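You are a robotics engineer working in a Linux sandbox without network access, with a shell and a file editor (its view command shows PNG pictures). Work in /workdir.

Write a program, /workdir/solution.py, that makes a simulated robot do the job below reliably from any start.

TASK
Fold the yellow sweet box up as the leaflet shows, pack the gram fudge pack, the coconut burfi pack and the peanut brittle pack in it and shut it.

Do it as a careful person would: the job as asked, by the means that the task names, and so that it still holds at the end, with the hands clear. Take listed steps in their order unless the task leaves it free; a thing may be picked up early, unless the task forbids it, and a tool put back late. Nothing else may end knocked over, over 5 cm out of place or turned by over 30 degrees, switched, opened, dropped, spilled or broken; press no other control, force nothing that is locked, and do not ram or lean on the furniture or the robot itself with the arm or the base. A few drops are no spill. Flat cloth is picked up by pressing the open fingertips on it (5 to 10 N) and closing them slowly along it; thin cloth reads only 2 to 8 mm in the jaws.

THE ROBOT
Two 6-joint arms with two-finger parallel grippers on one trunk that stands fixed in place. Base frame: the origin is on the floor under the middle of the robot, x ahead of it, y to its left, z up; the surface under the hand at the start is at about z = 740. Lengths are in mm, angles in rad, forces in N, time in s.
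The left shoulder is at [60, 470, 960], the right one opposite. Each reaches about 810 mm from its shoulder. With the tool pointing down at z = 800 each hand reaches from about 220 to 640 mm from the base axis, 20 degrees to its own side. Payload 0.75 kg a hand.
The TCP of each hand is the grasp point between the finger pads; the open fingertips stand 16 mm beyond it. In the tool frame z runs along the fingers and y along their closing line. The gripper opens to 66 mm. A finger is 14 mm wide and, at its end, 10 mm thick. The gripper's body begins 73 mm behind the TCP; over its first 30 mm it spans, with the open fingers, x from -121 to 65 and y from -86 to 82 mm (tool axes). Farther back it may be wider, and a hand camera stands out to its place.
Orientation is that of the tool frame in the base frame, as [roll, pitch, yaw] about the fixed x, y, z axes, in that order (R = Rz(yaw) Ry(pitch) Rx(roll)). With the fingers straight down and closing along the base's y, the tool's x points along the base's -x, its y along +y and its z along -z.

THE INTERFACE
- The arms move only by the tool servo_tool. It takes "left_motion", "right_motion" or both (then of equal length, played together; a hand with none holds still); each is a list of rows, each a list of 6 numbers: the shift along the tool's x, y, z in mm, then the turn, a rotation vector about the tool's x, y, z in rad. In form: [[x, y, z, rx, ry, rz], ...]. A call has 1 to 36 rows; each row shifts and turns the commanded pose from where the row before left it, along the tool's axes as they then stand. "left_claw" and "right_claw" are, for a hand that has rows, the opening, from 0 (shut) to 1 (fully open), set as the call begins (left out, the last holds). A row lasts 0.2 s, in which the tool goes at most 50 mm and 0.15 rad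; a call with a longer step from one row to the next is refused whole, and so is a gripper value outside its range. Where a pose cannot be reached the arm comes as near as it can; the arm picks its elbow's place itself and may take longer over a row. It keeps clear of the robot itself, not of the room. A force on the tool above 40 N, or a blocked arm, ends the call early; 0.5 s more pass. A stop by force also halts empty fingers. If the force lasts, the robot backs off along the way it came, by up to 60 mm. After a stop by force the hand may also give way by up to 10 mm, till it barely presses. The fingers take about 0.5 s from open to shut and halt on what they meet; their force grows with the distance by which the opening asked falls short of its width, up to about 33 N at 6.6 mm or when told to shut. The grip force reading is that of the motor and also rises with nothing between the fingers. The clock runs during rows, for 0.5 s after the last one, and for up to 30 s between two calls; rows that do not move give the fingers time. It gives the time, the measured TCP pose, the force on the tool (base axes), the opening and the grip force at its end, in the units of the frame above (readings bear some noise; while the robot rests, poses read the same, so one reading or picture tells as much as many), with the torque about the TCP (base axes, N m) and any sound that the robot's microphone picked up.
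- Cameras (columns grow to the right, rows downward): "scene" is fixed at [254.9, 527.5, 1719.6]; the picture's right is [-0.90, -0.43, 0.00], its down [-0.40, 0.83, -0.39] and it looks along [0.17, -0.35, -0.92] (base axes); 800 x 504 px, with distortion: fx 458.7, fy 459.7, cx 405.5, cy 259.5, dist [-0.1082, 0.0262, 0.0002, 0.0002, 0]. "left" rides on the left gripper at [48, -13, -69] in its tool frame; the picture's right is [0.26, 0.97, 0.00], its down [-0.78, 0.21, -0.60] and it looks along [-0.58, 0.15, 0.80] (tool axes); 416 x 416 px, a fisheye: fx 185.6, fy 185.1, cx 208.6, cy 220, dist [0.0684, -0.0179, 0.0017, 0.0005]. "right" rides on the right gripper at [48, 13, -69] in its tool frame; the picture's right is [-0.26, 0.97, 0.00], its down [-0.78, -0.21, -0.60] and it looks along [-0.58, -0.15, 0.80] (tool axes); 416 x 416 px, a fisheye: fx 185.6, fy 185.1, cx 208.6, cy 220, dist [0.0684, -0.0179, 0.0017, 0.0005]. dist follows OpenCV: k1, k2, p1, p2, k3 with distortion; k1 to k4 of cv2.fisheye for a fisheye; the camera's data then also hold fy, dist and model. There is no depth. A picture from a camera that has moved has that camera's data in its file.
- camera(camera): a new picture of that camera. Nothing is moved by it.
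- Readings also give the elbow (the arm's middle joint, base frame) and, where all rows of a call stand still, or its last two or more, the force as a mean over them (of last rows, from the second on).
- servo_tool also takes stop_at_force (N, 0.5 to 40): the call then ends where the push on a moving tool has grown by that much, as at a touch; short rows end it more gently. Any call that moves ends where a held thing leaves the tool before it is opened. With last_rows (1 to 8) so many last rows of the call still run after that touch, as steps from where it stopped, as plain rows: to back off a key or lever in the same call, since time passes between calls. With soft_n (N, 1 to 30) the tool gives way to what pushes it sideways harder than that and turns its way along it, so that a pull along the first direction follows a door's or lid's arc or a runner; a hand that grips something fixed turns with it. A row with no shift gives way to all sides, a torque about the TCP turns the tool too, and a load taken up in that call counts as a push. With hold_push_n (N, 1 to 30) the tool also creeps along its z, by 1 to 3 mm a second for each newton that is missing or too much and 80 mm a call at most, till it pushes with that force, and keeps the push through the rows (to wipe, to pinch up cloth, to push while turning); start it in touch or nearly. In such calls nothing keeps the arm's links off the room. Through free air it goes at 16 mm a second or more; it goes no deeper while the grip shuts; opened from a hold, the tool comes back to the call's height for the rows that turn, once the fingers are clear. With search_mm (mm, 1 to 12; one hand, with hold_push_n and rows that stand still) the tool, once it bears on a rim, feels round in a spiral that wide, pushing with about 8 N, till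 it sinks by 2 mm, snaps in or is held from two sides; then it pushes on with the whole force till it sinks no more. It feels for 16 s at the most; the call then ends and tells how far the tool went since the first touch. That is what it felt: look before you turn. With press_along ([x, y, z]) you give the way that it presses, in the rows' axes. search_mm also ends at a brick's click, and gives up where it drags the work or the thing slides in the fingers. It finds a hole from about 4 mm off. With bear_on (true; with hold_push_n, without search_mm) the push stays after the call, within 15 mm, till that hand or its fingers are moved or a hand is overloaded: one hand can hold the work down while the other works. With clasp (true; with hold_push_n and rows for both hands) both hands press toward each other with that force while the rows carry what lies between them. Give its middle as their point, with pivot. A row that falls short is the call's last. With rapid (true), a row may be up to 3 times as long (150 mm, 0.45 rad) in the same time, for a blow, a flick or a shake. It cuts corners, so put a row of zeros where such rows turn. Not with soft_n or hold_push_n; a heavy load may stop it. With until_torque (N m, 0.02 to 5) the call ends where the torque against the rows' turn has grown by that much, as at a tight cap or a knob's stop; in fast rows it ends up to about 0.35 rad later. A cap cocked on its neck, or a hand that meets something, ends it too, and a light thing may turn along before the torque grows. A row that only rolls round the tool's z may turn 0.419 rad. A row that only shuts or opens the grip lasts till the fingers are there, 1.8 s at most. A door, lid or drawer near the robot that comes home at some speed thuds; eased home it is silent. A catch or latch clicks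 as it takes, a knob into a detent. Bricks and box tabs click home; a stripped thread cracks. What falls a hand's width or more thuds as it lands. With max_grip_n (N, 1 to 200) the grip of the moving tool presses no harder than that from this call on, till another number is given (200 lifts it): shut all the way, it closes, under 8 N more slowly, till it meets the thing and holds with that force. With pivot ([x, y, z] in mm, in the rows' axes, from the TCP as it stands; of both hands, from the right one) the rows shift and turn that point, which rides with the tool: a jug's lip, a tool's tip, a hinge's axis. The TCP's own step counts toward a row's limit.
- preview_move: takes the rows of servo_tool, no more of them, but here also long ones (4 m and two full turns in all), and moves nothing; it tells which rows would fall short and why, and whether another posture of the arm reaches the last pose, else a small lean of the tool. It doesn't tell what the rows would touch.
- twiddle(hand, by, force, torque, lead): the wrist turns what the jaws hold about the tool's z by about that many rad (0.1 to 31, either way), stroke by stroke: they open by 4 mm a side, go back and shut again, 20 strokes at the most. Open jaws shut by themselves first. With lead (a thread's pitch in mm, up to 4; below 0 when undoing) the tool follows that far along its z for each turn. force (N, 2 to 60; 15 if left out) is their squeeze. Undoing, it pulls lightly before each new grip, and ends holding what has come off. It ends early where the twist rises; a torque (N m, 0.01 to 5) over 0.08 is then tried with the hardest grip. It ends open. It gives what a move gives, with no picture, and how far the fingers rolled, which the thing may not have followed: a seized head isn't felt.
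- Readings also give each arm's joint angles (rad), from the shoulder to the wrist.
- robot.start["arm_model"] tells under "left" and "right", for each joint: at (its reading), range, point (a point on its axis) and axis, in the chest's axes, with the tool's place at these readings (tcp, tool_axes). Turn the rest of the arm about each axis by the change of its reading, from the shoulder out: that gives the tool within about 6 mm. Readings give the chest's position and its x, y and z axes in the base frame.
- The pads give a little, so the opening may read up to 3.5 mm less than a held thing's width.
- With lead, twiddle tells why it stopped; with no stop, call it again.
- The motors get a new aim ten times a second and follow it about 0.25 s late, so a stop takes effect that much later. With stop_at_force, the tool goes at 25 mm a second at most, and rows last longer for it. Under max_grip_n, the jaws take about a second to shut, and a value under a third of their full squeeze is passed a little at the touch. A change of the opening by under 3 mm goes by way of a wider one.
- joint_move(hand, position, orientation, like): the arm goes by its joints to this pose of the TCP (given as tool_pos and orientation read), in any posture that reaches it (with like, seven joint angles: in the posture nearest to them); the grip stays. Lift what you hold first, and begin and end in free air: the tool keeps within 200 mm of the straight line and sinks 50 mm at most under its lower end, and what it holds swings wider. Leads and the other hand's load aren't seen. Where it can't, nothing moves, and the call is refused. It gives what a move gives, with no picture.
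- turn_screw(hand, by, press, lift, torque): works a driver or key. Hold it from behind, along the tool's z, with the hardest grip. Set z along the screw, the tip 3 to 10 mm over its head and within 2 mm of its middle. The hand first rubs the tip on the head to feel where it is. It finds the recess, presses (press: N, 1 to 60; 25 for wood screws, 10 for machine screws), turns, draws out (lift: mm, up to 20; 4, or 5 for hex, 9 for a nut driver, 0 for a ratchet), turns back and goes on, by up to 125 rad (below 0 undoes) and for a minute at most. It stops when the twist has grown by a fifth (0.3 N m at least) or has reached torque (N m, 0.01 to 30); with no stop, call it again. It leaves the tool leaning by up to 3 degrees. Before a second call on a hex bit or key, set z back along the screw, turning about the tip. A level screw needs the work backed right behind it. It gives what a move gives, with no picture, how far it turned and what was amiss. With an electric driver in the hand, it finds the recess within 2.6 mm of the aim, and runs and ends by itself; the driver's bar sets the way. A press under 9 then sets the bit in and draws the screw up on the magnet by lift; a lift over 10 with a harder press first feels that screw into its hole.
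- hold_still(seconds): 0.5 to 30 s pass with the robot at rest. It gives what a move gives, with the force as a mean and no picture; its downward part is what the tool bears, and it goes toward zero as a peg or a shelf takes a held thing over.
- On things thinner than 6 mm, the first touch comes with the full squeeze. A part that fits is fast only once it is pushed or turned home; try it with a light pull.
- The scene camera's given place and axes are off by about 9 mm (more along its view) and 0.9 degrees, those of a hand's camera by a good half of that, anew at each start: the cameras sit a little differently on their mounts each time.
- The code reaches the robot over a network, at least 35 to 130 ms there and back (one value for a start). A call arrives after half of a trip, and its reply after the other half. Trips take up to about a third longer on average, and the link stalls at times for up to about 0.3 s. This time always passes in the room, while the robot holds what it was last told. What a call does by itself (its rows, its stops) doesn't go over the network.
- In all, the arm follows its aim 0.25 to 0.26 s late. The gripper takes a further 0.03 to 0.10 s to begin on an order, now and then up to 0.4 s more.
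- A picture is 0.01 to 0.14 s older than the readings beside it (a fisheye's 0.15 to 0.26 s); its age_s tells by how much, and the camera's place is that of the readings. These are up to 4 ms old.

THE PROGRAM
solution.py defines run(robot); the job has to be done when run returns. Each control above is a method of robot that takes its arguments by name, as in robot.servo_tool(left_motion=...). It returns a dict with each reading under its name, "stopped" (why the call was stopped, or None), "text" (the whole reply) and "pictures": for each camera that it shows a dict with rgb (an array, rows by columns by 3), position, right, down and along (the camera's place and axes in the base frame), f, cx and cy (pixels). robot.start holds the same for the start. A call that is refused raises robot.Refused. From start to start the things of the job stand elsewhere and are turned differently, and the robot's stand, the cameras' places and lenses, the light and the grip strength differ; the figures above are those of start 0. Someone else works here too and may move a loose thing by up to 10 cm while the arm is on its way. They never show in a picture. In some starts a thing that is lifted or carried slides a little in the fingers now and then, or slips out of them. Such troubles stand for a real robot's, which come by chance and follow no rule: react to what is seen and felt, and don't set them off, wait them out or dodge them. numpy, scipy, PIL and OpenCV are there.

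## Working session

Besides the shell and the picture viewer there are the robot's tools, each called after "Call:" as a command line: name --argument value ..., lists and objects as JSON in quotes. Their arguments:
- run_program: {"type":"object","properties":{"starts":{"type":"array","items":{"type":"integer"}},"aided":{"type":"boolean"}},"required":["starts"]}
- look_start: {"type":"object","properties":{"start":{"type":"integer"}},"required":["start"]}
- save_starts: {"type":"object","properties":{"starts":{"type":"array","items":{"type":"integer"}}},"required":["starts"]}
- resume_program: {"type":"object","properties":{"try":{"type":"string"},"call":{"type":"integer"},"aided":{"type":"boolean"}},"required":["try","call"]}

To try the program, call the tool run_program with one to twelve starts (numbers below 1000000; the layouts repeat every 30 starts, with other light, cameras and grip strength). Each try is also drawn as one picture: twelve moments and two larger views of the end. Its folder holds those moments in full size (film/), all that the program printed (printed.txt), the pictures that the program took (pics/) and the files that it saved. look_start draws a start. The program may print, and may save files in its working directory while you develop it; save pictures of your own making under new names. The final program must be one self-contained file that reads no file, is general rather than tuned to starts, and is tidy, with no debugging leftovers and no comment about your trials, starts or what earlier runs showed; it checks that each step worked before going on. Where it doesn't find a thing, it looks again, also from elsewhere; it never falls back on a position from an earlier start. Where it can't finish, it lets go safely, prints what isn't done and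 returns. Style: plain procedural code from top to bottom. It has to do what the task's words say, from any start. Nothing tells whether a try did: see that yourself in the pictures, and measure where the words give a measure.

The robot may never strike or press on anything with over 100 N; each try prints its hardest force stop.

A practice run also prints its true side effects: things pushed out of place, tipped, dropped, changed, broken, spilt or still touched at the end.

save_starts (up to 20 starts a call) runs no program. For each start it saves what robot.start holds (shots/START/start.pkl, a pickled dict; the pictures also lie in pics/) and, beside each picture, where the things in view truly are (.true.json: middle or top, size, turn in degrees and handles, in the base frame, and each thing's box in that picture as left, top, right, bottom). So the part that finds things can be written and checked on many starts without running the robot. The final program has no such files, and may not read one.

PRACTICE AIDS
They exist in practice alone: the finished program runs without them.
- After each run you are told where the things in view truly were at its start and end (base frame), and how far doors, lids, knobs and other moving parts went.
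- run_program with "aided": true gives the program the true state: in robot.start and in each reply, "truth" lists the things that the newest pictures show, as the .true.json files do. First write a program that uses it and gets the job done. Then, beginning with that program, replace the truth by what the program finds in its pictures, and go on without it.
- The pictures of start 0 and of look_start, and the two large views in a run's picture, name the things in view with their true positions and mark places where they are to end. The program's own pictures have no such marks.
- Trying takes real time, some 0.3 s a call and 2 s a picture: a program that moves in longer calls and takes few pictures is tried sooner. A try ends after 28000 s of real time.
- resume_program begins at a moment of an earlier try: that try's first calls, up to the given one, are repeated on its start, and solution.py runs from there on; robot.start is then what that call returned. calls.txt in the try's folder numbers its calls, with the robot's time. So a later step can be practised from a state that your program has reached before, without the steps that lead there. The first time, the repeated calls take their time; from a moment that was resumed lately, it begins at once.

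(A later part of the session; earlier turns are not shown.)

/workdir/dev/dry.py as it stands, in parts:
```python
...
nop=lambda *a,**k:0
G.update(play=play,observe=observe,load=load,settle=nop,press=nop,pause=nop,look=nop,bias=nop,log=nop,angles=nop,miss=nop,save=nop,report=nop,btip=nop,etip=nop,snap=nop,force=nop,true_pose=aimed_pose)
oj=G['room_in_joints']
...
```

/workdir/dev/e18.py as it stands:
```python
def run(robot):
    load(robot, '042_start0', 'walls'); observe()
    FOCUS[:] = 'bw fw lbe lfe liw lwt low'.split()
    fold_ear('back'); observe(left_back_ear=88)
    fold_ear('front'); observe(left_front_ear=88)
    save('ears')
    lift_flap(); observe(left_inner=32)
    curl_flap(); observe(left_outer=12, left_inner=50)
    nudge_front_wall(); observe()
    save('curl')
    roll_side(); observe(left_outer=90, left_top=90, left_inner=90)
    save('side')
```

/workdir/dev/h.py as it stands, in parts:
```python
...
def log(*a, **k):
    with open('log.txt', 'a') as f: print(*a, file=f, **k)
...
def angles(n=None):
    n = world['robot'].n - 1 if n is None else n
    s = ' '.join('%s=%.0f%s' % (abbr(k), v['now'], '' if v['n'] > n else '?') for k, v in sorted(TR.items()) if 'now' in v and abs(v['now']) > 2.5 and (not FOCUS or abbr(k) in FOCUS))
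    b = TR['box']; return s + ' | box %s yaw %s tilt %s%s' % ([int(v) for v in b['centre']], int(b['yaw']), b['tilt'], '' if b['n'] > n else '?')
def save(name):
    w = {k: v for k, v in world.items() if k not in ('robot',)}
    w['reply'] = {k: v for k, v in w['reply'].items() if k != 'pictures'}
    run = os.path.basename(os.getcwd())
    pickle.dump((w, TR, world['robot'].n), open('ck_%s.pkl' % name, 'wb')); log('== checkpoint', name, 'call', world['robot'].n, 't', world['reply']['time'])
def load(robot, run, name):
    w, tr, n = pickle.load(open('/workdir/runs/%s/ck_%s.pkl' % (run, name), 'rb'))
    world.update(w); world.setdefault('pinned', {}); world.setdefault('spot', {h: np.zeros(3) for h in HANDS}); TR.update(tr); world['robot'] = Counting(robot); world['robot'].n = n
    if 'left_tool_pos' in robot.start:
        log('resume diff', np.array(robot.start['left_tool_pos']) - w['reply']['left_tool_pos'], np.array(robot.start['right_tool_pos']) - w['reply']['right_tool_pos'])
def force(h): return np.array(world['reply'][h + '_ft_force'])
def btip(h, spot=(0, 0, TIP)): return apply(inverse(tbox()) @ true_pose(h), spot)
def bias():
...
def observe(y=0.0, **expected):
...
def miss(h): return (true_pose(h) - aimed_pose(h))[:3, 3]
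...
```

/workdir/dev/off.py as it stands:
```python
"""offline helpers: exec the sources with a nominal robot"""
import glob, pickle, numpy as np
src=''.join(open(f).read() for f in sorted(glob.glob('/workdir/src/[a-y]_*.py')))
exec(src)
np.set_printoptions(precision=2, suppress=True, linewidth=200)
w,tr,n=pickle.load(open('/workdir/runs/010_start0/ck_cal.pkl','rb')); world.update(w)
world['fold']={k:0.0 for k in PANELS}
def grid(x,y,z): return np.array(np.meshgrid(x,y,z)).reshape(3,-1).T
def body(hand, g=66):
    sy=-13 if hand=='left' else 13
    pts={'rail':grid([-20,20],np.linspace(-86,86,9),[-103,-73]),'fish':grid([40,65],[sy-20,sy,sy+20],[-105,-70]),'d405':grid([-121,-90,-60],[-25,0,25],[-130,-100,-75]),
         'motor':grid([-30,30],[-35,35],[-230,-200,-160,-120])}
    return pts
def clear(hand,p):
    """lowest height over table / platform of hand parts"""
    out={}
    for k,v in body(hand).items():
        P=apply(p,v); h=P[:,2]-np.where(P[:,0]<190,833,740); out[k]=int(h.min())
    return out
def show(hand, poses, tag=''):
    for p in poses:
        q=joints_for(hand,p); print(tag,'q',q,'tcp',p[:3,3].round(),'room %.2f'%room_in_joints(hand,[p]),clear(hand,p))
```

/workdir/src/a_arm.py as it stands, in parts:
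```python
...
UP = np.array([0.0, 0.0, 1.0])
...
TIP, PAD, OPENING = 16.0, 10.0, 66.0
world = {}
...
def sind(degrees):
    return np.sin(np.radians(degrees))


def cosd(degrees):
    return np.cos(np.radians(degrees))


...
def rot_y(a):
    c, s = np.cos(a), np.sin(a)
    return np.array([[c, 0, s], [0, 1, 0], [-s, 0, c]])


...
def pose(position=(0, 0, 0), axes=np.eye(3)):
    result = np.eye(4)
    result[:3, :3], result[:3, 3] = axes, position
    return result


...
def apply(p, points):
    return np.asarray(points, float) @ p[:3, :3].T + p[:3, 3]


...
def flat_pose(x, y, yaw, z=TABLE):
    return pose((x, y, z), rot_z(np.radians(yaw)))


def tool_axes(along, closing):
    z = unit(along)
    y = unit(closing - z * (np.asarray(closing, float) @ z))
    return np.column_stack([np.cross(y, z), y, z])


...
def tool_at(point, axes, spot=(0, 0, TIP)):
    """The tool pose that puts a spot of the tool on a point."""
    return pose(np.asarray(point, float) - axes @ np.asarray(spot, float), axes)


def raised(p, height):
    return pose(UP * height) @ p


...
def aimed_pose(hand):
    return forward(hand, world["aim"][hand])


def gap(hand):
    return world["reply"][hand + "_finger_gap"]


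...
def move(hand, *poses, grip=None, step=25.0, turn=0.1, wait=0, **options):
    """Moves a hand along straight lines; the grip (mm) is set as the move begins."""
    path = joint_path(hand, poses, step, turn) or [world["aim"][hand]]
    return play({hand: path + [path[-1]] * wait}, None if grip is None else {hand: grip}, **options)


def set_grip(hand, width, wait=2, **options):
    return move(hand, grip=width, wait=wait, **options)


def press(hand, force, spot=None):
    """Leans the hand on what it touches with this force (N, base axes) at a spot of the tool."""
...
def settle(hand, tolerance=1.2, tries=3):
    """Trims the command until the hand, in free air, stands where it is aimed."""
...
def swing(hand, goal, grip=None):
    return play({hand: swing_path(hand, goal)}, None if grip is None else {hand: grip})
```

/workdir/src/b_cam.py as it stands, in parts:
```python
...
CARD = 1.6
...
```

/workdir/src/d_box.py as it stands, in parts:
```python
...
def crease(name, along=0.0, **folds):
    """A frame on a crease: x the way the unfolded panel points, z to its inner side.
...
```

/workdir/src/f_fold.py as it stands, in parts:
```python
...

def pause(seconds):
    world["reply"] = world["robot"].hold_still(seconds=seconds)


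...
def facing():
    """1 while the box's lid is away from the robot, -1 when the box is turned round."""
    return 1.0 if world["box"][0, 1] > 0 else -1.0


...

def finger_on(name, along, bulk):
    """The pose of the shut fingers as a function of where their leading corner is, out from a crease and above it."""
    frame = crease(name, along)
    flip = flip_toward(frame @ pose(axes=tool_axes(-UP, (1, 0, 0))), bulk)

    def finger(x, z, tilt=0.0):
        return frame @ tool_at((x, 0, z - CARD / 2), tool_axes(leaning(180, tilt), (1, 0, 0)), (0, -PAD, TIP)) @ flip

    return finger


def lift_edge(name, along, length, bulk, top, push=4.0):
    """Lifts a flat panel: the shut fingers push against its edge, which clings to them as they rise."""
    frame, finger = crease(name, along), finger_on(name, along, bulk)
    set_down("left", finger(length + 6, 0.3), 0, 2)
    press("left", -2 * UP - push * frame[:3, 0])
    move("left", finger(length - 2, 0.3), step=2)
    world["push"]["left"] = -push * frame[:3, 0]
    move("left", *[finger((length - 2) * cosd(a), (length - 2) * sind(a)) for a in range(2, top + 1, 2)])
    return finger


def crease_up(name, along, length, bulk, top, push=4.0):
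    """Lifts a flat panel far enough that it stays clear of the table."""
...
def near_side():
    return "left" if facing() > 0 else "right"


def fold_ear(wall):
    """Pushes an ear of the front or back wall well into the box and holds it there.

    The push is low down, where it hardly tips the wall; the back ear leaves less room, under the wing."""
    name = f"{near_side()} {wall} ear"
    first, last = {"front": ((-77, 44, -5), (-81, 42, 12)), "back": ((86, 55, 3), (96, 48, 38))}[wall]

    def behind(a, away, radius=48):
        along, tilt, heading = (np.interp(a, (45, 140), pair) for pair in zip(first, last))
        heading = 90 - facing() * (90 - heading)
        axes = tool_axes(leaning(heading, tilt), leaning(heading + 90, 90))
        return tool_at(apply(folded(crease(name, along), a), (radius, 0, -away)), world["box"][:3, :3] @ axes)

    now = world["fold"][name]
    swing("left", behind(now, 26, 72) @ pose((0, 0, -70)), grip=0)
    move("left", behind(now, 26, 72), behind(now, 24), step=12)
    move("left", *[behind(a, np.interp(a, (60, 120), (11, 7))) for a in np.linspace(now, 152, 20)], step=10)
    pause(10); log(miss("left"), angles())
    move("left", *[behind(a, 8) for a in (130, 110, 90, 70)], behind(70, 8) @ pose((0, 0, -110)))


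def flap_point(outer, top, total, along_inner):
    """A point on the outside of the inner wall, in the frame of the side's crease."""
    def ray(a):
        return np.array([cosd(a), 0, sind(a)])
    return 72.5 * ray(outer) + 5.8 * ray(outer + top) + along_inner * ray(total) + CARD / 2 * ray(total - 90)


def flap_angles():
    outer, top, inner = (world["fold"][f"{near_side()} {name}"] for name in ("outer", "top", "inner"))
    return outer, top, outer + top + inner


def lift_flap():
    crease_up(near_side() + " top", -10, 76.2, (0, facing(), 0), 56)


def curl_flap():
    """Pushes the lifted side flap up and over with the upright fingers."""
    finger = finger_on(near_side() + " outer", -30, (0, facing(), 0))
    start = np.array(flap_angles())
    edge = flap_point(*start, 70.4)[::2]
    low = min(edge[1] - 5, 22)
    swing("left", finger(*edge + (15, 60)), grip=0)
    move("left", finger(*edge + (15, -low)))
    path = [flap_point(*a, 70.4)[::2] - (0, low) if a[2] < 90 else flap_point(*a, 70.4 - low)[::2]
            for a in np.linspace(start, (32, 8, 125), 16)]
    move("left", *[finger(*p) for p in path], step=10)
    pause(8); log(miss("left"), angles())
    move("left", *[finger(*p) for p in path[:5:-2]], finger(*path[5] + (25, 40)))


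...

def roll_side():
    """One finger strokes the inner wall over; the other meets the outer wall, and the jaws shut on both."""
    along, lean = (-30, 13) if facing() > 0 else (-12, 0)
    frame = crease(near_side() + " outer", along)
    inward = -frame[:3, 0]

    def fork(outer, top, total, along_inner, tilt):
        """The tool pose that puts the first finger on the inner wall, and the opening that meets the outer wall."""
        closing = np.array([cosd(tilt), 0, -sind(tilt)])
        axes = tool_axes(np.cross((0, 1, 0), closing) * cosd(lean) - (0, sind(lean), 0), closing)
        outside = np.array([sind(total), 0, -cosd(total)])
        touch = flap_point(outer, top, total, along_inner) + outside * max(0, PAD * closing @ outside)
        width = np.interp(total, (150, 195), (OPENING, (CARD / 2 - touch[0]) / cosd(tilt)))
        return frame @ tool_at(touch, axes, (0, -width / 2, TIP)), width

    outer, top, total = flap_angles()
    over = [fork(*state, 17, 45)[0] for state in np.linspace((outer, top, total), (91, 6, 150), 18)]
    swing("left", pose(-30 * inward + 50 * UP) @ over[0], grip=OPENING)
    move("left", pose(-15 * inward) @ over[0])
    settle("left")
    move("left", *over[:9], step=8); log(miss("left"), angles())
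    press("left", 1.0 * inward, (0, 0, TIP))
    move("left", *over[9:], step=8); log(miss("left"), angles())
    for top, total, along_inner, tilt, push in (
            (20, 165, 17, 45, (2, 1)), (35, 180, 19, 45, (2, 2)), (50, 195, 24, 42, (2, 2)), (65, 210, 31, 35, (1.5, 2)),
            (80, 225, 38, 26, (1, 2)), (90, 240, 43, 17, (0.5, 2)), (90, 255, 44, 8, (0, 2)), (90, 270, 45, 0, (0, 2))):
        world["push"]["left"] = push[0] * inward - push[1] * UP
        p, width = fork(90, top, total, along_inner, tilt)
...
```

```bash
cd /workdir; python3 - <<'E'
s=open('src/f_fold.py').read()
a=s.index('def finger_on'); b=s.index('def lift_edge')
s=s[:a]+'''def finger_on(name, along, bulk):
    """The pose of the shut fingers as a function of where their leading edge is, out from a crease and above it.

    The hand's bulky side points along the box's direction bulk."""
    frame = crease(name, along)
    axes = tool_axes(-UP, np.cross(UP, frame[:3, :3].T @ world["box"][:3, :3] @ bulk))
    leading = -axes[0] * (7, PAD, 0) + (0, 0, TIP)

    def finger(x, z, tilt=0.0):
        return frame @ tool_at((x, 0, z - CARD / 2), rot_y(np.radians(tilt)) @ axes, leading)

    return finger


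'''+s[b:]
a=s.index('FLIP = '); b=s.index('def pause')
s=s[:a]+s[b:]
s=s.replace('''crease_up(near_side() + " top", -10, 76.2, (0, facing(), 0), 56)''','''crease_up(near_side() + " top", -10, 76.2, (-facing(), 0, 0), 56)''')
s=s.replace('''finger_on(near_side() + " outer", -30, (0, facing(), 0))''','''finger_on(near_side() + " outer", -35, (-facing(), 0, 0))''')
s=s.replace("np.linspace(start, (32, 8, 125), 16)]","[*np.linspace(start, (25, 8, 105), 10), *np.linspace((25, 8, 105), (82, 8, 152), 10)[1:]]]")
s=s.replace('''    swing("left", behind(now, 26, 72) @ pose((0, 0, -70)), grip=0)
    move("left", behind(now, 26, 72), behind(now, 24), step=12)
''','''    start = behind(now, 26, 72)
    swing("left", pose(apply(world["box"], (-220 * facing(), -40, 150)), start[:3, :3]), grip=0)
    move("left", start @ pose((0, 0, -70)))
    move("left", start, behind(now, 24), step=12)
''')
s=s.replace('''    swing("left", pose(-30 * inward + 50 * UP) @ over[0], grip=OPENING)
    move("left", pose(-15 * inward) @ over[0])
''','''    swing("left", pose(-70 * inward + 90 * UP) @ over[0], grip=OPENING)
    move("left", pose(-45 * inward + 25 * UP) @ over[0], pose(-10 * inward) @ over[0])
''')
open('src/f_fold.py','w').write(s)
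E
sed -i 's/observe(left_outer=12, left_inner=50)/observe(left_outer=45, left_inner=42)/' dev/e18.py; ./b dev/e18.py; python3 dev/dry.py | grep -v "rail/left inner"; python3 -c "
exec(open('dev/off.py').read())
world['box']=flat_pose(450,320,-90)
f=finger_on('front',60,(-1,0,0)); print(f(50,20,12))"
```

```text
left fold_ear:870:275 room 0.12 {'d405/left wing': 0}
left fold_ear:871:275 room 0.20 {'d405/left wing': 6, 'rail/left front ear': 12, 'fish/left front ear': 9, 'rail/front': 11}
left fold_ear:873:275 room 0.47 {'fish/left front ear': 10, 'rail/left front ear': 11}
left fold_ear:871:275 room 0.33 {'rail/left front ear': 4, 'fish/left front ear': 7}
left fold_ear:873:275 room 0.51 {'rail/left front ear': 8, 'fish/left front ear': 12}
dry ok
[[  0.    -0.98   0.21 325.89]
 [ -1.    -0.     0.   260.  ]
 [  0.    -0.21  -0.98 773.57]
 [  0.     0.     0.     1.  ]]
```

Call:
resume_program --try "042_start0" --call 229 --aided true

```text
start 0: the program ran to its end; ended at 574 s after 121 calls; force stops 0; side effects: none; picture: runs/043_start0/film.png
truly, at the start (base frame, mm): yellow sweet box middle [347.0, 310.0, 741.0], turned -107.0 degrees; gram fudge pack middle [419.0, -28.0, 753.0], turned -109.0 degrees; yellow sweet box inside top [351.0, 309.0, 742.0], turned -107.0 degrees; coconut burfi pack middle [489.0, -54.0, 753.0], turned -114.0 degrees; peanut brittle pack middle [559.0, -81.0, 753.0], turned -110.0 degrees; yellow sweet box back wall middle [440.0, 282.0, 741.0], turned to -0.0 degrees (shut 90.0, open 0.0); yellow sweet box front wall middle [254.0, 338.0, 741.0], turned to 0.0 degrees (shut 90.0, open 0.0); yellow sweet box left outer wall middle [385.0, 438.0, 741.0], turned to -0.0 degrees (shut 90.0, open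 0.0); yellow sweet box left back ear middle [474.0, 399.0, 741.0], turned to 0.0 degrees (shut 90.0, open 0.0); yellow sweet box left front ear middle [290.0, 454.0, 741.0], turned to -0.0 degrees (shut 90.0, open 0.0); yellow sweet box left wall top middle [397.0, 476.0, 741.0], turned to 0.0 degrees (shut 90.0, open 0.0); yellow sweet box right outer wall middle [309.0, 182.0, 741.0], turned to 0.0 degrees (shut 90.0, open 0.0); yellow sweet box right back ear middle [404.0, 166.0, 741.0], turned to 0.0 degrees (shut 90.0, open 0.0); yellow sweet box right front ear middle [220.0, 221.0, 741.0], turned to -0.0 degrees (shut 90.0, open 0.0); yellow sweet box left inner wall middle [408.0, 512.0, 741.0], turned to 0.0 degrees (shut 90.0, open 0.0); yellow sweet box lid middle [532.0, 255.0, 741.0], turned to -0.0 degrees (shut 90.0, open 0.0)
truly, at the end (base frame, mm): yellow sweet box middle [447.0, 311.0, 741.0], turned -87.0 degrees; gram fudge pack middle [419.0, -28.0, 753.0], turned -109.0 degrees; yellow sweet box inside top [451.0, 311.0, 742.0], turned -87.0 degrees; coconut burfi pack middle [489.0, -54.0, 753.0], turned -114.0 degrees; peanut brittle pack middle [559.0, -81.0, 753.0], turned -110.0 degrees; yellow sweet box right inner wall middle [456.0, 100.0, 742.0], turned to 0.1 degrees (shut 90.0, open 0.0); yellow sweet box right wall top middle [454.0, 139.0, 741.0], turned to 0.0 degrees (shut 90.0, open 0.0); yellow sweet box right outer wall middle [453.0, 177.0, 741.0], turned to 0.1 degrees (shut 90.0, open 0.0); yellow sweet box left inner wall middle [442.0, 421.0, 817.0], turned to 74.8 degrees (shut 90.0, open 0.0); yellow sweet box right front ear middle [383.0, 188.0, 776.0], turned to -18.6 degrees (shut 90.0, open 0.0); yellow sweet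 box left lid wing middle [520.0, 429.0, 873.0], turned to -8.7 degrees (shut 90.0, open 0.0); yellow sweet box right back ear middle [533.0, 198.0, 774.0], turned to -36.9 degrees (shut 90.0, open 0.0); small steel tray middle [489.0, -54.0, 744.0], turned -111.0 degrees; yellow sweet box left front ear middle [410.0, 404.0, 776.0], turned to 89.5 degrees (shut 90.0, open 0.0); yellow sweet box left outer wall middle [442.0, 431.0, 770.0], turned to 51.2 degrees (shut 90.0, open 0.0); yellow sweet box lid middle [521.0, 314.0, 873.0], turned to -1.7 degrees (shut 90.0, open 0.0)
truly, parts that move: yellow sweet box back wall turns from 90 (shut) to 0 (open) degrees: -0 at the start, -0 to 89 on the way, 84.3 at the end; yellow sweet box front wall turns from 90 (shut) to 0 (open) degrees: 0 at the start, 0 to 153.4 on the way, 91 at the end; yellow sweet box left outer wall turns from 90 (shut) to 0 (open) degrees: -0 at the start, -0.1 to 90.4 on the way, 51.2 at the end; yellow sweet box left back ear turns from 90 (shut) to 0 (open) degrees: 0 at the start, -35 to 154 on the way, 91.5 at the end; yellow sweet box left front ear turns from 90 (shut) to 0 (open) degrees: -0 at the start, -40.6 to 152.8 on the way, 89.5 at the end; yellow sweet box left wall top turns from 90 (shut) to 0 (open) degrees: 0 at the start, 0 to 58.2 on the way, 32.1 at the end; yellow sweet box right outer wall turns from 90 (shut) to 0 (open) degrees: 0 at the start, -0.8 to 0.5 on the way, 0.1 at the end; yellow sweet box right back ear turns from 90 (shut) to 0 (open) degrees: 0 at the start, -37.5 to 0 on the way, -36.9 at the end
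```

```bash
cd /workdir; ./lastlog
```

```text
## /workdir/runs/043_start0
resume diff [ 0.2 -0.5  0.2] [0.  0.3 0. ]
obs1 bw=85 fw=91 lbe=-36? lfe=-19 llw=-8 rbe=-38 rfe=-19 | box [457, 315, 741] yaw -90 tilt 0
[ 0.6 -1.2 -1.1] bw=83 fw=91 lbe=154 lfe=-20 | box [456, 315, 741] yaw -90 tilt 0
obs2 bw=83 fw=91 lbe=92 lfe=-20 | box [456, 315, 741] yaw -90 tilt 0
[-0.  -1.8  2.8] bw=83 fw=75 lbe=92? lfe=153 | box [457, 315, 742] yaw -90 tilt 0
obs3 bw=83? fw=75 lbe=92 lfe=91 | box [457, 315, 741] yaw -90 tilt 0
== checkpoint ears call 269 t 448.1
[  2.3 -20.   -2. ] bw=83? fw=75? lbe=92? lfe=91 liw=52 low=11 lwt=13 | box [459, 315, 741] yaw -90 tilt 0
obs4 bw=83? fw=78 lbe=92 lfe=91 liw=26? | box [458, 315, 741] yaw -90 tilt 0
[ 0.2 -1.4 -3. ] bw=83? fw=78 lbe=92? lfe=91 liw=64 low=83 lwt=10 | box [458, 315, 741] yaw -90 tilt 0
obs5 bw=83? fw=78 lbe=92? lfe=91 liw=36 low=45 | box [458, 315, 741] yaw -90 tilt 0
[-3.1 -2.5  0.8] bw=83 fw=92 lbe=92? lfe=91 liw=36? low=45? | box [458, 315, 741] yaw -90 tilt 0
obs6 bw=83? fw=92 lbe=92? lfe=91 liw=36 low=45 | box [458, 315, 741] yaw -90 tilt 0
== checkpoint curl call 319 t 527.8
[3.7 1.7 1. ] bw=83? fw=92? lbe=92? lfe=91 liw=37 low=68 | box [458, 315, 741] yaw -90 tilt 0
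[ 2.8 -2.1  2.4] bw=83? fw=92 lbe=92? lfe=91 liw=53 low=90 lwt=8 | box [458, 315, 741] yaw -90 tilt 0
165 [ 2.3 -5.   3.4] 53.0 bw=83? fw=92 lbe=92? lfe=91 liw=63 low=90 lwt=12 | box [458, 315, 741] yaw -90 tilt 0
180 [ 1.6 -4.9  3.4] 44.1 bw=83? fw=92 lbe=92? lfe=91 liw=76 low=90 lwt=13 | box [458, 315, 741] yaw -90 tilt 0
195 [ 2.7 -0.7  3.8] 38.8 bw=83 fw=92 lbe=92? lfe=91 liw=90 low=90 lwt=13 | box [458, 315, 741] yaw -90 tilt 0
210 [ 3.6 -1.7  3. ] 44.8 bw=83 fw=91 lbe=92? lfe=92 liw=107 low=90 lwt=9 | box [458, 315, 741] yaw -90 tilt 0
  STOP 331 stopped in row 2 (left hand): the held thing left the tool; the commanded pose is now the  roll_side:945>move:275
225 [0. 0. 0.] 40.7 bw=83 fw=91 lbe=92? lfe=91 liw=118 low=87 lwt=8 | box [458, 315, 742] yaw -90 tilt 1
240 [-1.2 -1.4 -1. ] 27.7 bw=84 fw=91 lbe=92? lfe=91 liw=138 low=90 lwt=16 | box [457, 313, 741] yaw -90 tilt 0
  STOP 333 stopped in row 2 (left hand): the held thing left the tool; the commanded pose is now the  roll_side:945>move:275
255 [0. 0. 0.] 22.1 bw=84 fw=91 lbe=92? lfe=90 liw=130 low=90 lwt=31 | box [456, 314, 741] yaw -89 tilt 0
270 [-0.3 -1.2 -0.8] 7.6 bw=84 fw=91 lbe=92? lfe=90 liw=125 low=90 lwt=54 | box [459, 315, 742] yaw -89 tilt 0
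[-0.3 -0.8 -1.6] 6.8 bw=84 fw=91 lbe=92? lfe=90 liw=123 low=90 lwt=56 | box [460, 316, 741] yaw -89 tilt 0
8 [-0.8 -0.5 -2.1] [ 7.1 -1.9 10.2] 6.8 bw=84 fw=91 lbe=92? lfe=90 liw=123 low=90 lwt=57 | box [459, 316, 741] yaw -89 tilt 0
14 [-1.2 -0.3 -2.2] [ 8.6 -2.1 11.6] 6.8 bw=84 fw=91 lbe=92? lfe=90 liw=122 low=90 lwt=57 | box [459, 316, 741] yaw -89 tilt 0
20 [-2.1  0.1 -2.4] [ 8.5 -2.4 16.7] 6.9 bw=85 fw=91 lbe=92? lfe=90 liw=122 low=90 lwt=58 | box [458, 316, 742] yaw -89 tilt 0
[-2.3  0.2 -2.5] 6.9 bw=85 fw=91 lbe=92? lfe=90 liw=122 low=90 lwt=58 | box [458, 316, 742] yaw -89 tilt 0
obs7 bw=84? fw=91 lbe=92? lfe=90 liw=75 low=51 lwt=32 | box [447, 311, 741] yaw -87 tilt 0
== checkpoint side call 350 t 574.0
```

```bash
cd /workdir
python3 - <<'E'
s=open('src/f_fold.py').read()
a=s.index('def roll_side')
s=s[:a]+'''def side_tool(tilt):
    """The frame of the side's crease, and in it the axes of a hand that leans outward by tilt."""
    along, lean = (-30, 15) if facing() > 0 else (-12, 0)
    closing = np.array([cosd(tilt), 0, -sind(tilt)])
    axes = tool_axes(np.cross((0, 1, 0), closing) * cosd(lean) - (0, sind(lean), 0), closing)
    return crease(near_side() + " outer", along), axes


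def crease_wall_top():
    """The flat ends of the shut fingers push the side upright by its upper crease and press that crease down."""
    def on_crease(outer, top, tilt):
        frame, axes = side_tool(tilt)
        return frame @ tool_at(flap_point(outer, top, outer + top + 30, 0), axes, (7 * (facing() > 0), 0, TIP))

    inward = -side_tool(0)[0][:3, 0]
    outer, top, _ = flap_angles()
    swing("left", on_crease(outer, top, 50) @ pose((0, 0, -90)), grip=0)
    move("left", on_crease(outer, top, 50) @ pose((0, 0, -8)))
    settle("left")
    move("left", *[on_crease(a, top, 50) for a in np.linspace(outer, 91, 10)], step=6); log(miss("left"), angles())
    for top, tilt, force, slant in ((top, 45, 4, 40), (45, 30, 10, 25), (60, 18, 16, 12), (80, 6, 20, 4), (100, -8, 22, 0)):
        press("left", force * (sind(slant) * inward - cosd(slant) * UP), (0, 0, TIP))
        move("left", on_crease(91, top, tilt), step=3, turn=0.05); log(top, miss("left"), force_("left"), angles())
    pause(8); log(miss("left"), angles())
    press("left", (0, 0, 0))
    move("left", raised(aimed_pose("left"), 70))


def roll_side():
    """One finger pushes the inner wall over; the other meets the outer wall, and the jaws shut on both."""
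    def fork(outer, top, total, tilt):
        """The tool pose that puts the first finger on the inner wall, and the opening that meets the outer wall."""
        frame, axes = side_tool(tilt)
        outside = np.array([sind(total), 0, -cosd(total)])
        touch = flap_point(outer, top, total, 40) + outside * max(0, PAD * axes[:, 1] @ outside)
        width = min(OPENING, (CARD / 2 - touch[0]) / cosd(tilt)) if outer >= 90 else OPENING
        return frame @ tool_at(touch, axes, (0, -width / 2, TIP)), width

    inward = -side_tool(0)[0][:3, 0]
    outer, top, total = flap_angles()
    upright = max(total + 95 - outer, 190)
    over = [fork(*state, 42)[0] for state in np.linspace((outer, top, total), (89, top + 10, upright), 12)]
    swing("left", pose(-40 * inward + 90 * UP) @ over[0], grip=OPENING)
    move("left", raised(over[0], 15))
    settle("left")
    move("left", *over, step=8); log(miss("left"), angles())
    for total in np.linspace(upright, 270, 7)[1:]:
        world["push"]["left"] = inward - UP
        p, width = fork(90, np.interp(total, (upright, 270), (top + 10, 90)), total, min(42, 0.6 * (270 - total)))
        move("left", p, grip=width, step=5); log(total, miss("left"), gap("left"), angles())
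    set_grip("left", 0); log(miss("left"), gap("left"), angles())
    press("left", -12 * UP); log(miss("left"), gap("left"), angles())
    press("left", (0, 0, 0))
    set_grip("left", 30)
    move("left", aimed_pose("left") @ pose((0, 0, -90)))
'''
open('src/f_fold.py','w').write(s)
s=open('dev/h.py').read()
s=s.replace("def btip(","force_ = force\ndef btip(")
open('dev/h.py','w').write(s)
s=open('dev/dry.py').read()
s=s.replace("force=nop,","force=nop,force_=nop,")
open('dev/dry.py','w').write(s)
E
cat > dev/e19.py <<'E'
def run(robot):
    load(robot, '043_start0', 'side'); observe()
    FOCUS[:] = 'bw fw lbe lfe liw lwt low'.split()
    crease_wall_top(); observe(left_top=55)
    save('top')
    roll_side(); observe(left_outer=90, left_top=90, left_inner=90)
    save('side')
E
./b dev/e19.py; python3 dev/dry.py | grep -v "rail/left inner"
```

```text
dry ok
```

Call:
resume_program --try "043_start0" --call 350 --aided true

```text
start 0: the program ran to its end; ended at 648 s after 45 calls; force stops 1, the hardest at 45 N; side effects: sweet box left roll is still touched; sweet box left inner is still touched; picture: runs/044_start0/film.png
truly, at the start (base frame, mm): yellow sweet box middle [347.0, 310.0, 741.0], turned -107.0 degrees; gram fudge pack middle [419.0, -28.0, 753.0], turned -109.0 degrees; yellow sweet box inside top [351.0, 309.0, 742.0], turned -107.0 degrees; coconut burfi pack middle [489.0, -54.0, 753.0], turned -114.0 degrees; peanut brittle pack middle [559.0, -81.0, 753.0], turned -110.0 degrees; yellow sweet box back wall middle [440.0, 282.0, 741.0], turned to -0.0 degrees (shut 90.0, open 0.0); yellow sweet box front wall middle [254.0, 338.0, 741.0], turned to 0.0 degrees (shut 90.0, open 0.0); yellow sweet box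 left outer wall middle [385.0, 438.0, 741.0], turned to -0.0 degrees (shut 90.0, open 0.0); yellow sweet box left back ear middle [474.0, 399.0, 741.0], turned to 0.0 degrees (shut 90.0, open 0.0); yellow sweet box left front ear middle [290.0, 454.0, 741.0], turned to -0.0 degrees (shut 90.0, open 0.0); yellow sweet box left wall top middle [397.0, 476.0, 741.0], turned to 0.0 degrees (shut 90.0, open 0.0); yellow sweet box right outer wall middle [309.0, 182.0, 741.0], turned to 0.0 degrees (shut 90.0, open 0.0); yellow sweet box right back ear middle [404.0, 166.0, 741.0], turned to 0.0 degrees (shut 90.0, open 0.0); yellow sweet box right front ear middle [220.0, 221.0, 741.0], turned to -0.0 degrees (shut 90.0, open 0.0); yellow sweet box left inner wall middle [408.0, 512.0, 741.0], turned to 0.0 degrees (shut 90.0, open 0.0); yellow sweet box lid middle [532.0, 255.0, 741.0], turned to -0.0 degrees (shut 90.0, open 0.0)
truly, at the end (base frame, mm): yellow sweet box middle [476.0, 284.0, 741.0], turned -87.0 degrees; gram fudge pack middle [417.0, -36.0, 753.0], turned -106.0 degrees; yellow sweet box inside top [480.0, 284.0, 742.0], turned -87.0 degrees; coconut burfi pack middle [488.0, -60.0, 753.0], turned -111.0 degrees; peanut brittle pack middle [560.0, -84.0, 753.0], turned -107.0 degrees; yellow sweet box left inner wall middle [472.0, 374.0, 813.0], turned to 104.3 degrees (shut 90.0, open 0.0); yellow sweet box right inner wall middle [486.0, 73.0, 741.0], turned to 0.1 degrees (shut 90.0, open 0.0); yellow sweet box right wall top middle [484.0, 111.0, 741.0], turned to 0.0 degrees (shut 90.0, open 0.0); yellow sweet box left front ear middle [435.0, 360.0, 775.0], turned to 126.7 degrees (shut 90.0, open 0.0); yellow sweet box left outer wall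 middle [472.0, 395.0, 775.0], turned to 67.5 degrees (shut 90.0, open 0.0); yellow sweet box right outer wall middle [482.0, 150.0, 741.0], turned to -0.0 degrees (shut 90.0, open 0.0); yellow sweet box left back ear middle [507.0, 374.0, 776.0], turned to 100.3 degrees (shut 90.0, open 0.0); yellow sweet box right front ear middle [413.0, 161.0, 776.0], turned to -18.6 degrees (shut 90.0, open 0.0); yellow sweet box left lid wing middle [541.0, 401.0, 874.0], turned to -8.8 degrees (shut 90.0, open 0.0); yellow sweet box front wall middle [416.0, 281.0, 777.0], turned to 91.4 degrees (shut 90.0, open 0.0); yellow sweet box right back ear middle [560.0, 171.0, 776.0], turned to -37.1 degrees (shut 90.0, open 0.0)
truly, parts that move: yellow sweet box back wall turns from 90 (shut) to 0 (open) degrees: -0 at the start, -0 to 89.1 on the way, 89.1 at the end; yellow sweet box front wall turns from 90 (shut) to 0 (open) degrees: 0 at the start, 0 to 91.9 on the way, 91.4 at the end; yellow sweet box left outer wall turns from 90 (shut) to 0 (open) degrees: -0 at the start, -0.1 to 90.4 on the way, 67.5 at the end; yellow sweet box left back ear turns from 90 (shut) to 0 (open) degrees: 0 at the start, -35 to 154 on the way, 100.3 at the end; yellow sweet box left front ear turns from 90 (shut) to 0 (open) degrees: -0 at the start, -19.5 to 152.7 on the way, 126.7 at the end; yellow sweet box left wall top turns from 90 (shut) to 0 (open) degrees: 0 at the start, 0 to 58.3 on the way, 32.2 at the end; yellow sweet box right outer wall turns from 90 (shut) to 0 (open) degrees: 0 at the start, -6.9 to 0.2 on the way, -0 at the end; yellow sweet box right back ear turns from 90 (shut) to 0 (open) degrees: 0 at the start, -37.5 to 0 on the way, -37.1 at the end
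```

```bash
cd /workdir; ./lastlog
```

```text
## /workdir/runs/044_start0
resume diff [0.  3.5 1.2] [-0.1 -0.4 -0.2]
obs1 bw=84? fw=91 lbe=92? lfe=90 liw=75 llw=-9 low=51 lwt=32 rbe=-37 rfe=-19 | box [451, 314, 741] yaw -89 tilt 0
[ 1.8 -0.1  2.7] bw=84? fw=91 lbe=92? lfe=90 liw=79 low=59 lwt=32? | box [452, 309, 741] yaw -88 tilt 0
32.2 [-2.8 -6.6  1.2] [ 6.1  2.8 -2.9] bw=84? fw=91 lbe=92? lfe=90 liw=80 low=58 lwt=32? | box [451, 307, 741] yaw -88 tilt 0
45 [ -6.5 -10.8  -0.1] [ 5.8  2.9 -3.5] bw=84? fw=91 lbe=92? lfe=90 liw=80 low=59 lwt=32? | box [448, 306, 741] yaw -87 tilt 0
60 [-8.1 -7.6 -1.4] [ 3.9  1.1 -3.9] bw=86 fw=91 lbe=92? lfe=90 liw=81 low=56 lwt=32? | box [447, 306, 741] yaw -87 tilt 0
80 [-8.1 -3.7 -0.9] [-6.1  2.1  3.7] bw=86 fw=91 lbe=92? lfe=90 liw=82 low=54 lwt=32? | box [447, 306, 741] yaw -87 tilt 0
100 [-6.2 -3.4  1.3] [-13.3   5.7  23.6] bw=86 fw=91 lbe=92? lfe=90 liw=82 low=54 lwt=32? | box [449, 305, 741] yaw -87 tilt 0
[-5.7 -5.1  1.3] bw=86 fw=91 lbe=92? lfe=97 liw=82 low=55 lwt=32? | box [449, 305, 741] yaw -87 tilt 0
obs2 bw=86? fw=91 lbe=92? lfe=91 liw=74 low=51 lwt=32? | box [455, 305, 741] yaw -88 tilt 0
== checkpoint top call 384 t 629.8
[ 7.9  4.3 11.3] bw=86? fw=90 lbe=92? lfe=108 liw=86 low=61 lwt=32? | box [466, 289, 741] yaw -86 tilt 0
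213.08333333333331 [ 9.6  0.7 17.6] 51.1 bw=87 fw=90 lbe=92? lfe=118 liw=108 low=64 lwt=32? | box [467, 286, 741] yaw -86 tilt 0
224.46666666666667 [11.3 -1.9 22.4] 48.8 bw=87 fw=90 lbe=92? lfe=125 liw=122 low=65 lwt=32? | box [469, 285, 741] yaw -86 tilt 0
235.85 [13.4 -5.6 26.1] 49.2 bw=88 fw=91 lbe=92? lfe=143 liw=118 low=67 lwt=32? | box [470, 285, 741] yaw -86 tilt 0
247.23333333333332 [15.2 -8.3 30.2] 50.6 bw=89 fw=91 lbe=92? lfe=153 liw=113 low=67 lwt=32? | box [472, 284, 741] yaw -87 tilt 0
  STOP 395 stopped in row 2 (left hand): the force on the tool passed its limit at 45 N (the readings roll_side:966>move:275
```

```bash
cd /workdir
python3 - <<'E'
s=open('src/f_fold.py').read()
a=s.index('def crease_wall_top')
s=s[:a]+'''def crease_wall_top():
    """The shut fingers push the side upright just above its upper creases and press the strip between them flat."""
    tip = (7 * (facing() > 0), -PAD, TIP)

    def finger(point, tilt):
        frame, axes = side_tool(tilt)
        return frame @ tool_at(point, axes, tip)

    inward = -side_tool(0)[0][:3, 0]
    way = [finger(flap_point(*state, 10), tilt)
           for *state, tilt in np.linspace((*flap_angles(), 38), (91, 8, 145, 12), 12)]
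    swing("left", pose(-60 * inward + 70 * UP) @ way[0], grip=0)
    move("left", pose(-10 * inward) @ way[0])
    settle("left")
    move("left", *way, step=6); log(miss("left"), angles())
    for top, total, tilt, across, down in ((25, 170, 6, 4, 4), (45, 180, 0, 5, 10), (70, 180, 0, 4, 15), (100, 184, -4, 2, 18)):
        press("left", across * inward - down * UP, tip)
        move("left", finger(flap_point(91, top, total, 10), tilt), step=3, turn=0.05); log(top, miss("left"), force_("left"), angles())
    pause(8); log(miss("left"), angles())
    press("left", (0, 0, 0))
    move("left", raised(aimed_pose("left"), 70))


def roll_side():
    """One finger pushes the outer wall upright, the other the inner wall over, and the jaws shut on both."""
    def fork(point, tilt, width=OPENING):
        frame, axes = side_tool(tilt)
        return frame @ tool_at(point, axes, (0, width / 2, TIP))

    def on_outer(a, off=0.0):
        return np.array([58 * cosd(a) + off * sind(a), 0, 58 * sind(a) - off * cosd(a)])

    inward = -side_tool(0)[0][:3, 0]
    outer, top, total = flap_angles()
    tilt = next((t for t in range(46, 70, 2) if np.dot(
        on_outer(outer, 7) + OPENING * np.array([-cosd(t), 0, sind(t)]) - flap_point(outer, top, total, 0),
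        (sind(total), 0, -cosd(total))) > 0), 70)
    start = fork(on_outer(outer, 7), tilt)
    swing("left", raised(start @ pose((0, 0, -70)), 40), grip=OPENING)
    move("left", start @ pose((0, 0, -60)))
    settle("left")
    move("left", start, *[fork(on_outer(a, 1), t) for a, t in np.linspace((outer, tilt), (91, 46), 10)], step=8); log(tilt, miss("left"), angles())
    press("left", inward, (0, 0, TIP))
    for total in range(190, 271, 10):
        touch = flap_point(90, np.interp(total, (190, 240), (60, 90)), total, 40)
        tilt = min(44, 0.6 * (270 - total))
        width = (CARD / 2 - touch[0]) / cosd(tilt)
        move("left", fork((CARD / 2, 0, touch[2] - width * sind(tilt)), tilt, width), grip=width, step=6); log(total, miss("left"), gap("left"), angles())
    set_grip("left", 0); log(miss("left"), gap("left"), angles())
    press("left", -12 * UP); log(miss("left"), gap("left"), angles())
    press("left", (0, 0, 0))
    set_grip("left", 30)
    move("left", aimed_pose("left") @ pose((0, 0, -90)))
'''
open('src/f_fold.py','w').write(s)
E
sed -i "s/'043_start0', 'side'/'043_start0', 'curl'/; s/observe(left_top=55)/observe(left_outer=52, left_top=55, left_inner=42)/" dev/e19.py; ./b dev/e19.py; python3 dev/dry.py
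```

```text
left crease_wall_top:936>swing:320 room 0.88 {'finger/left inner': 10}
dry ok
```

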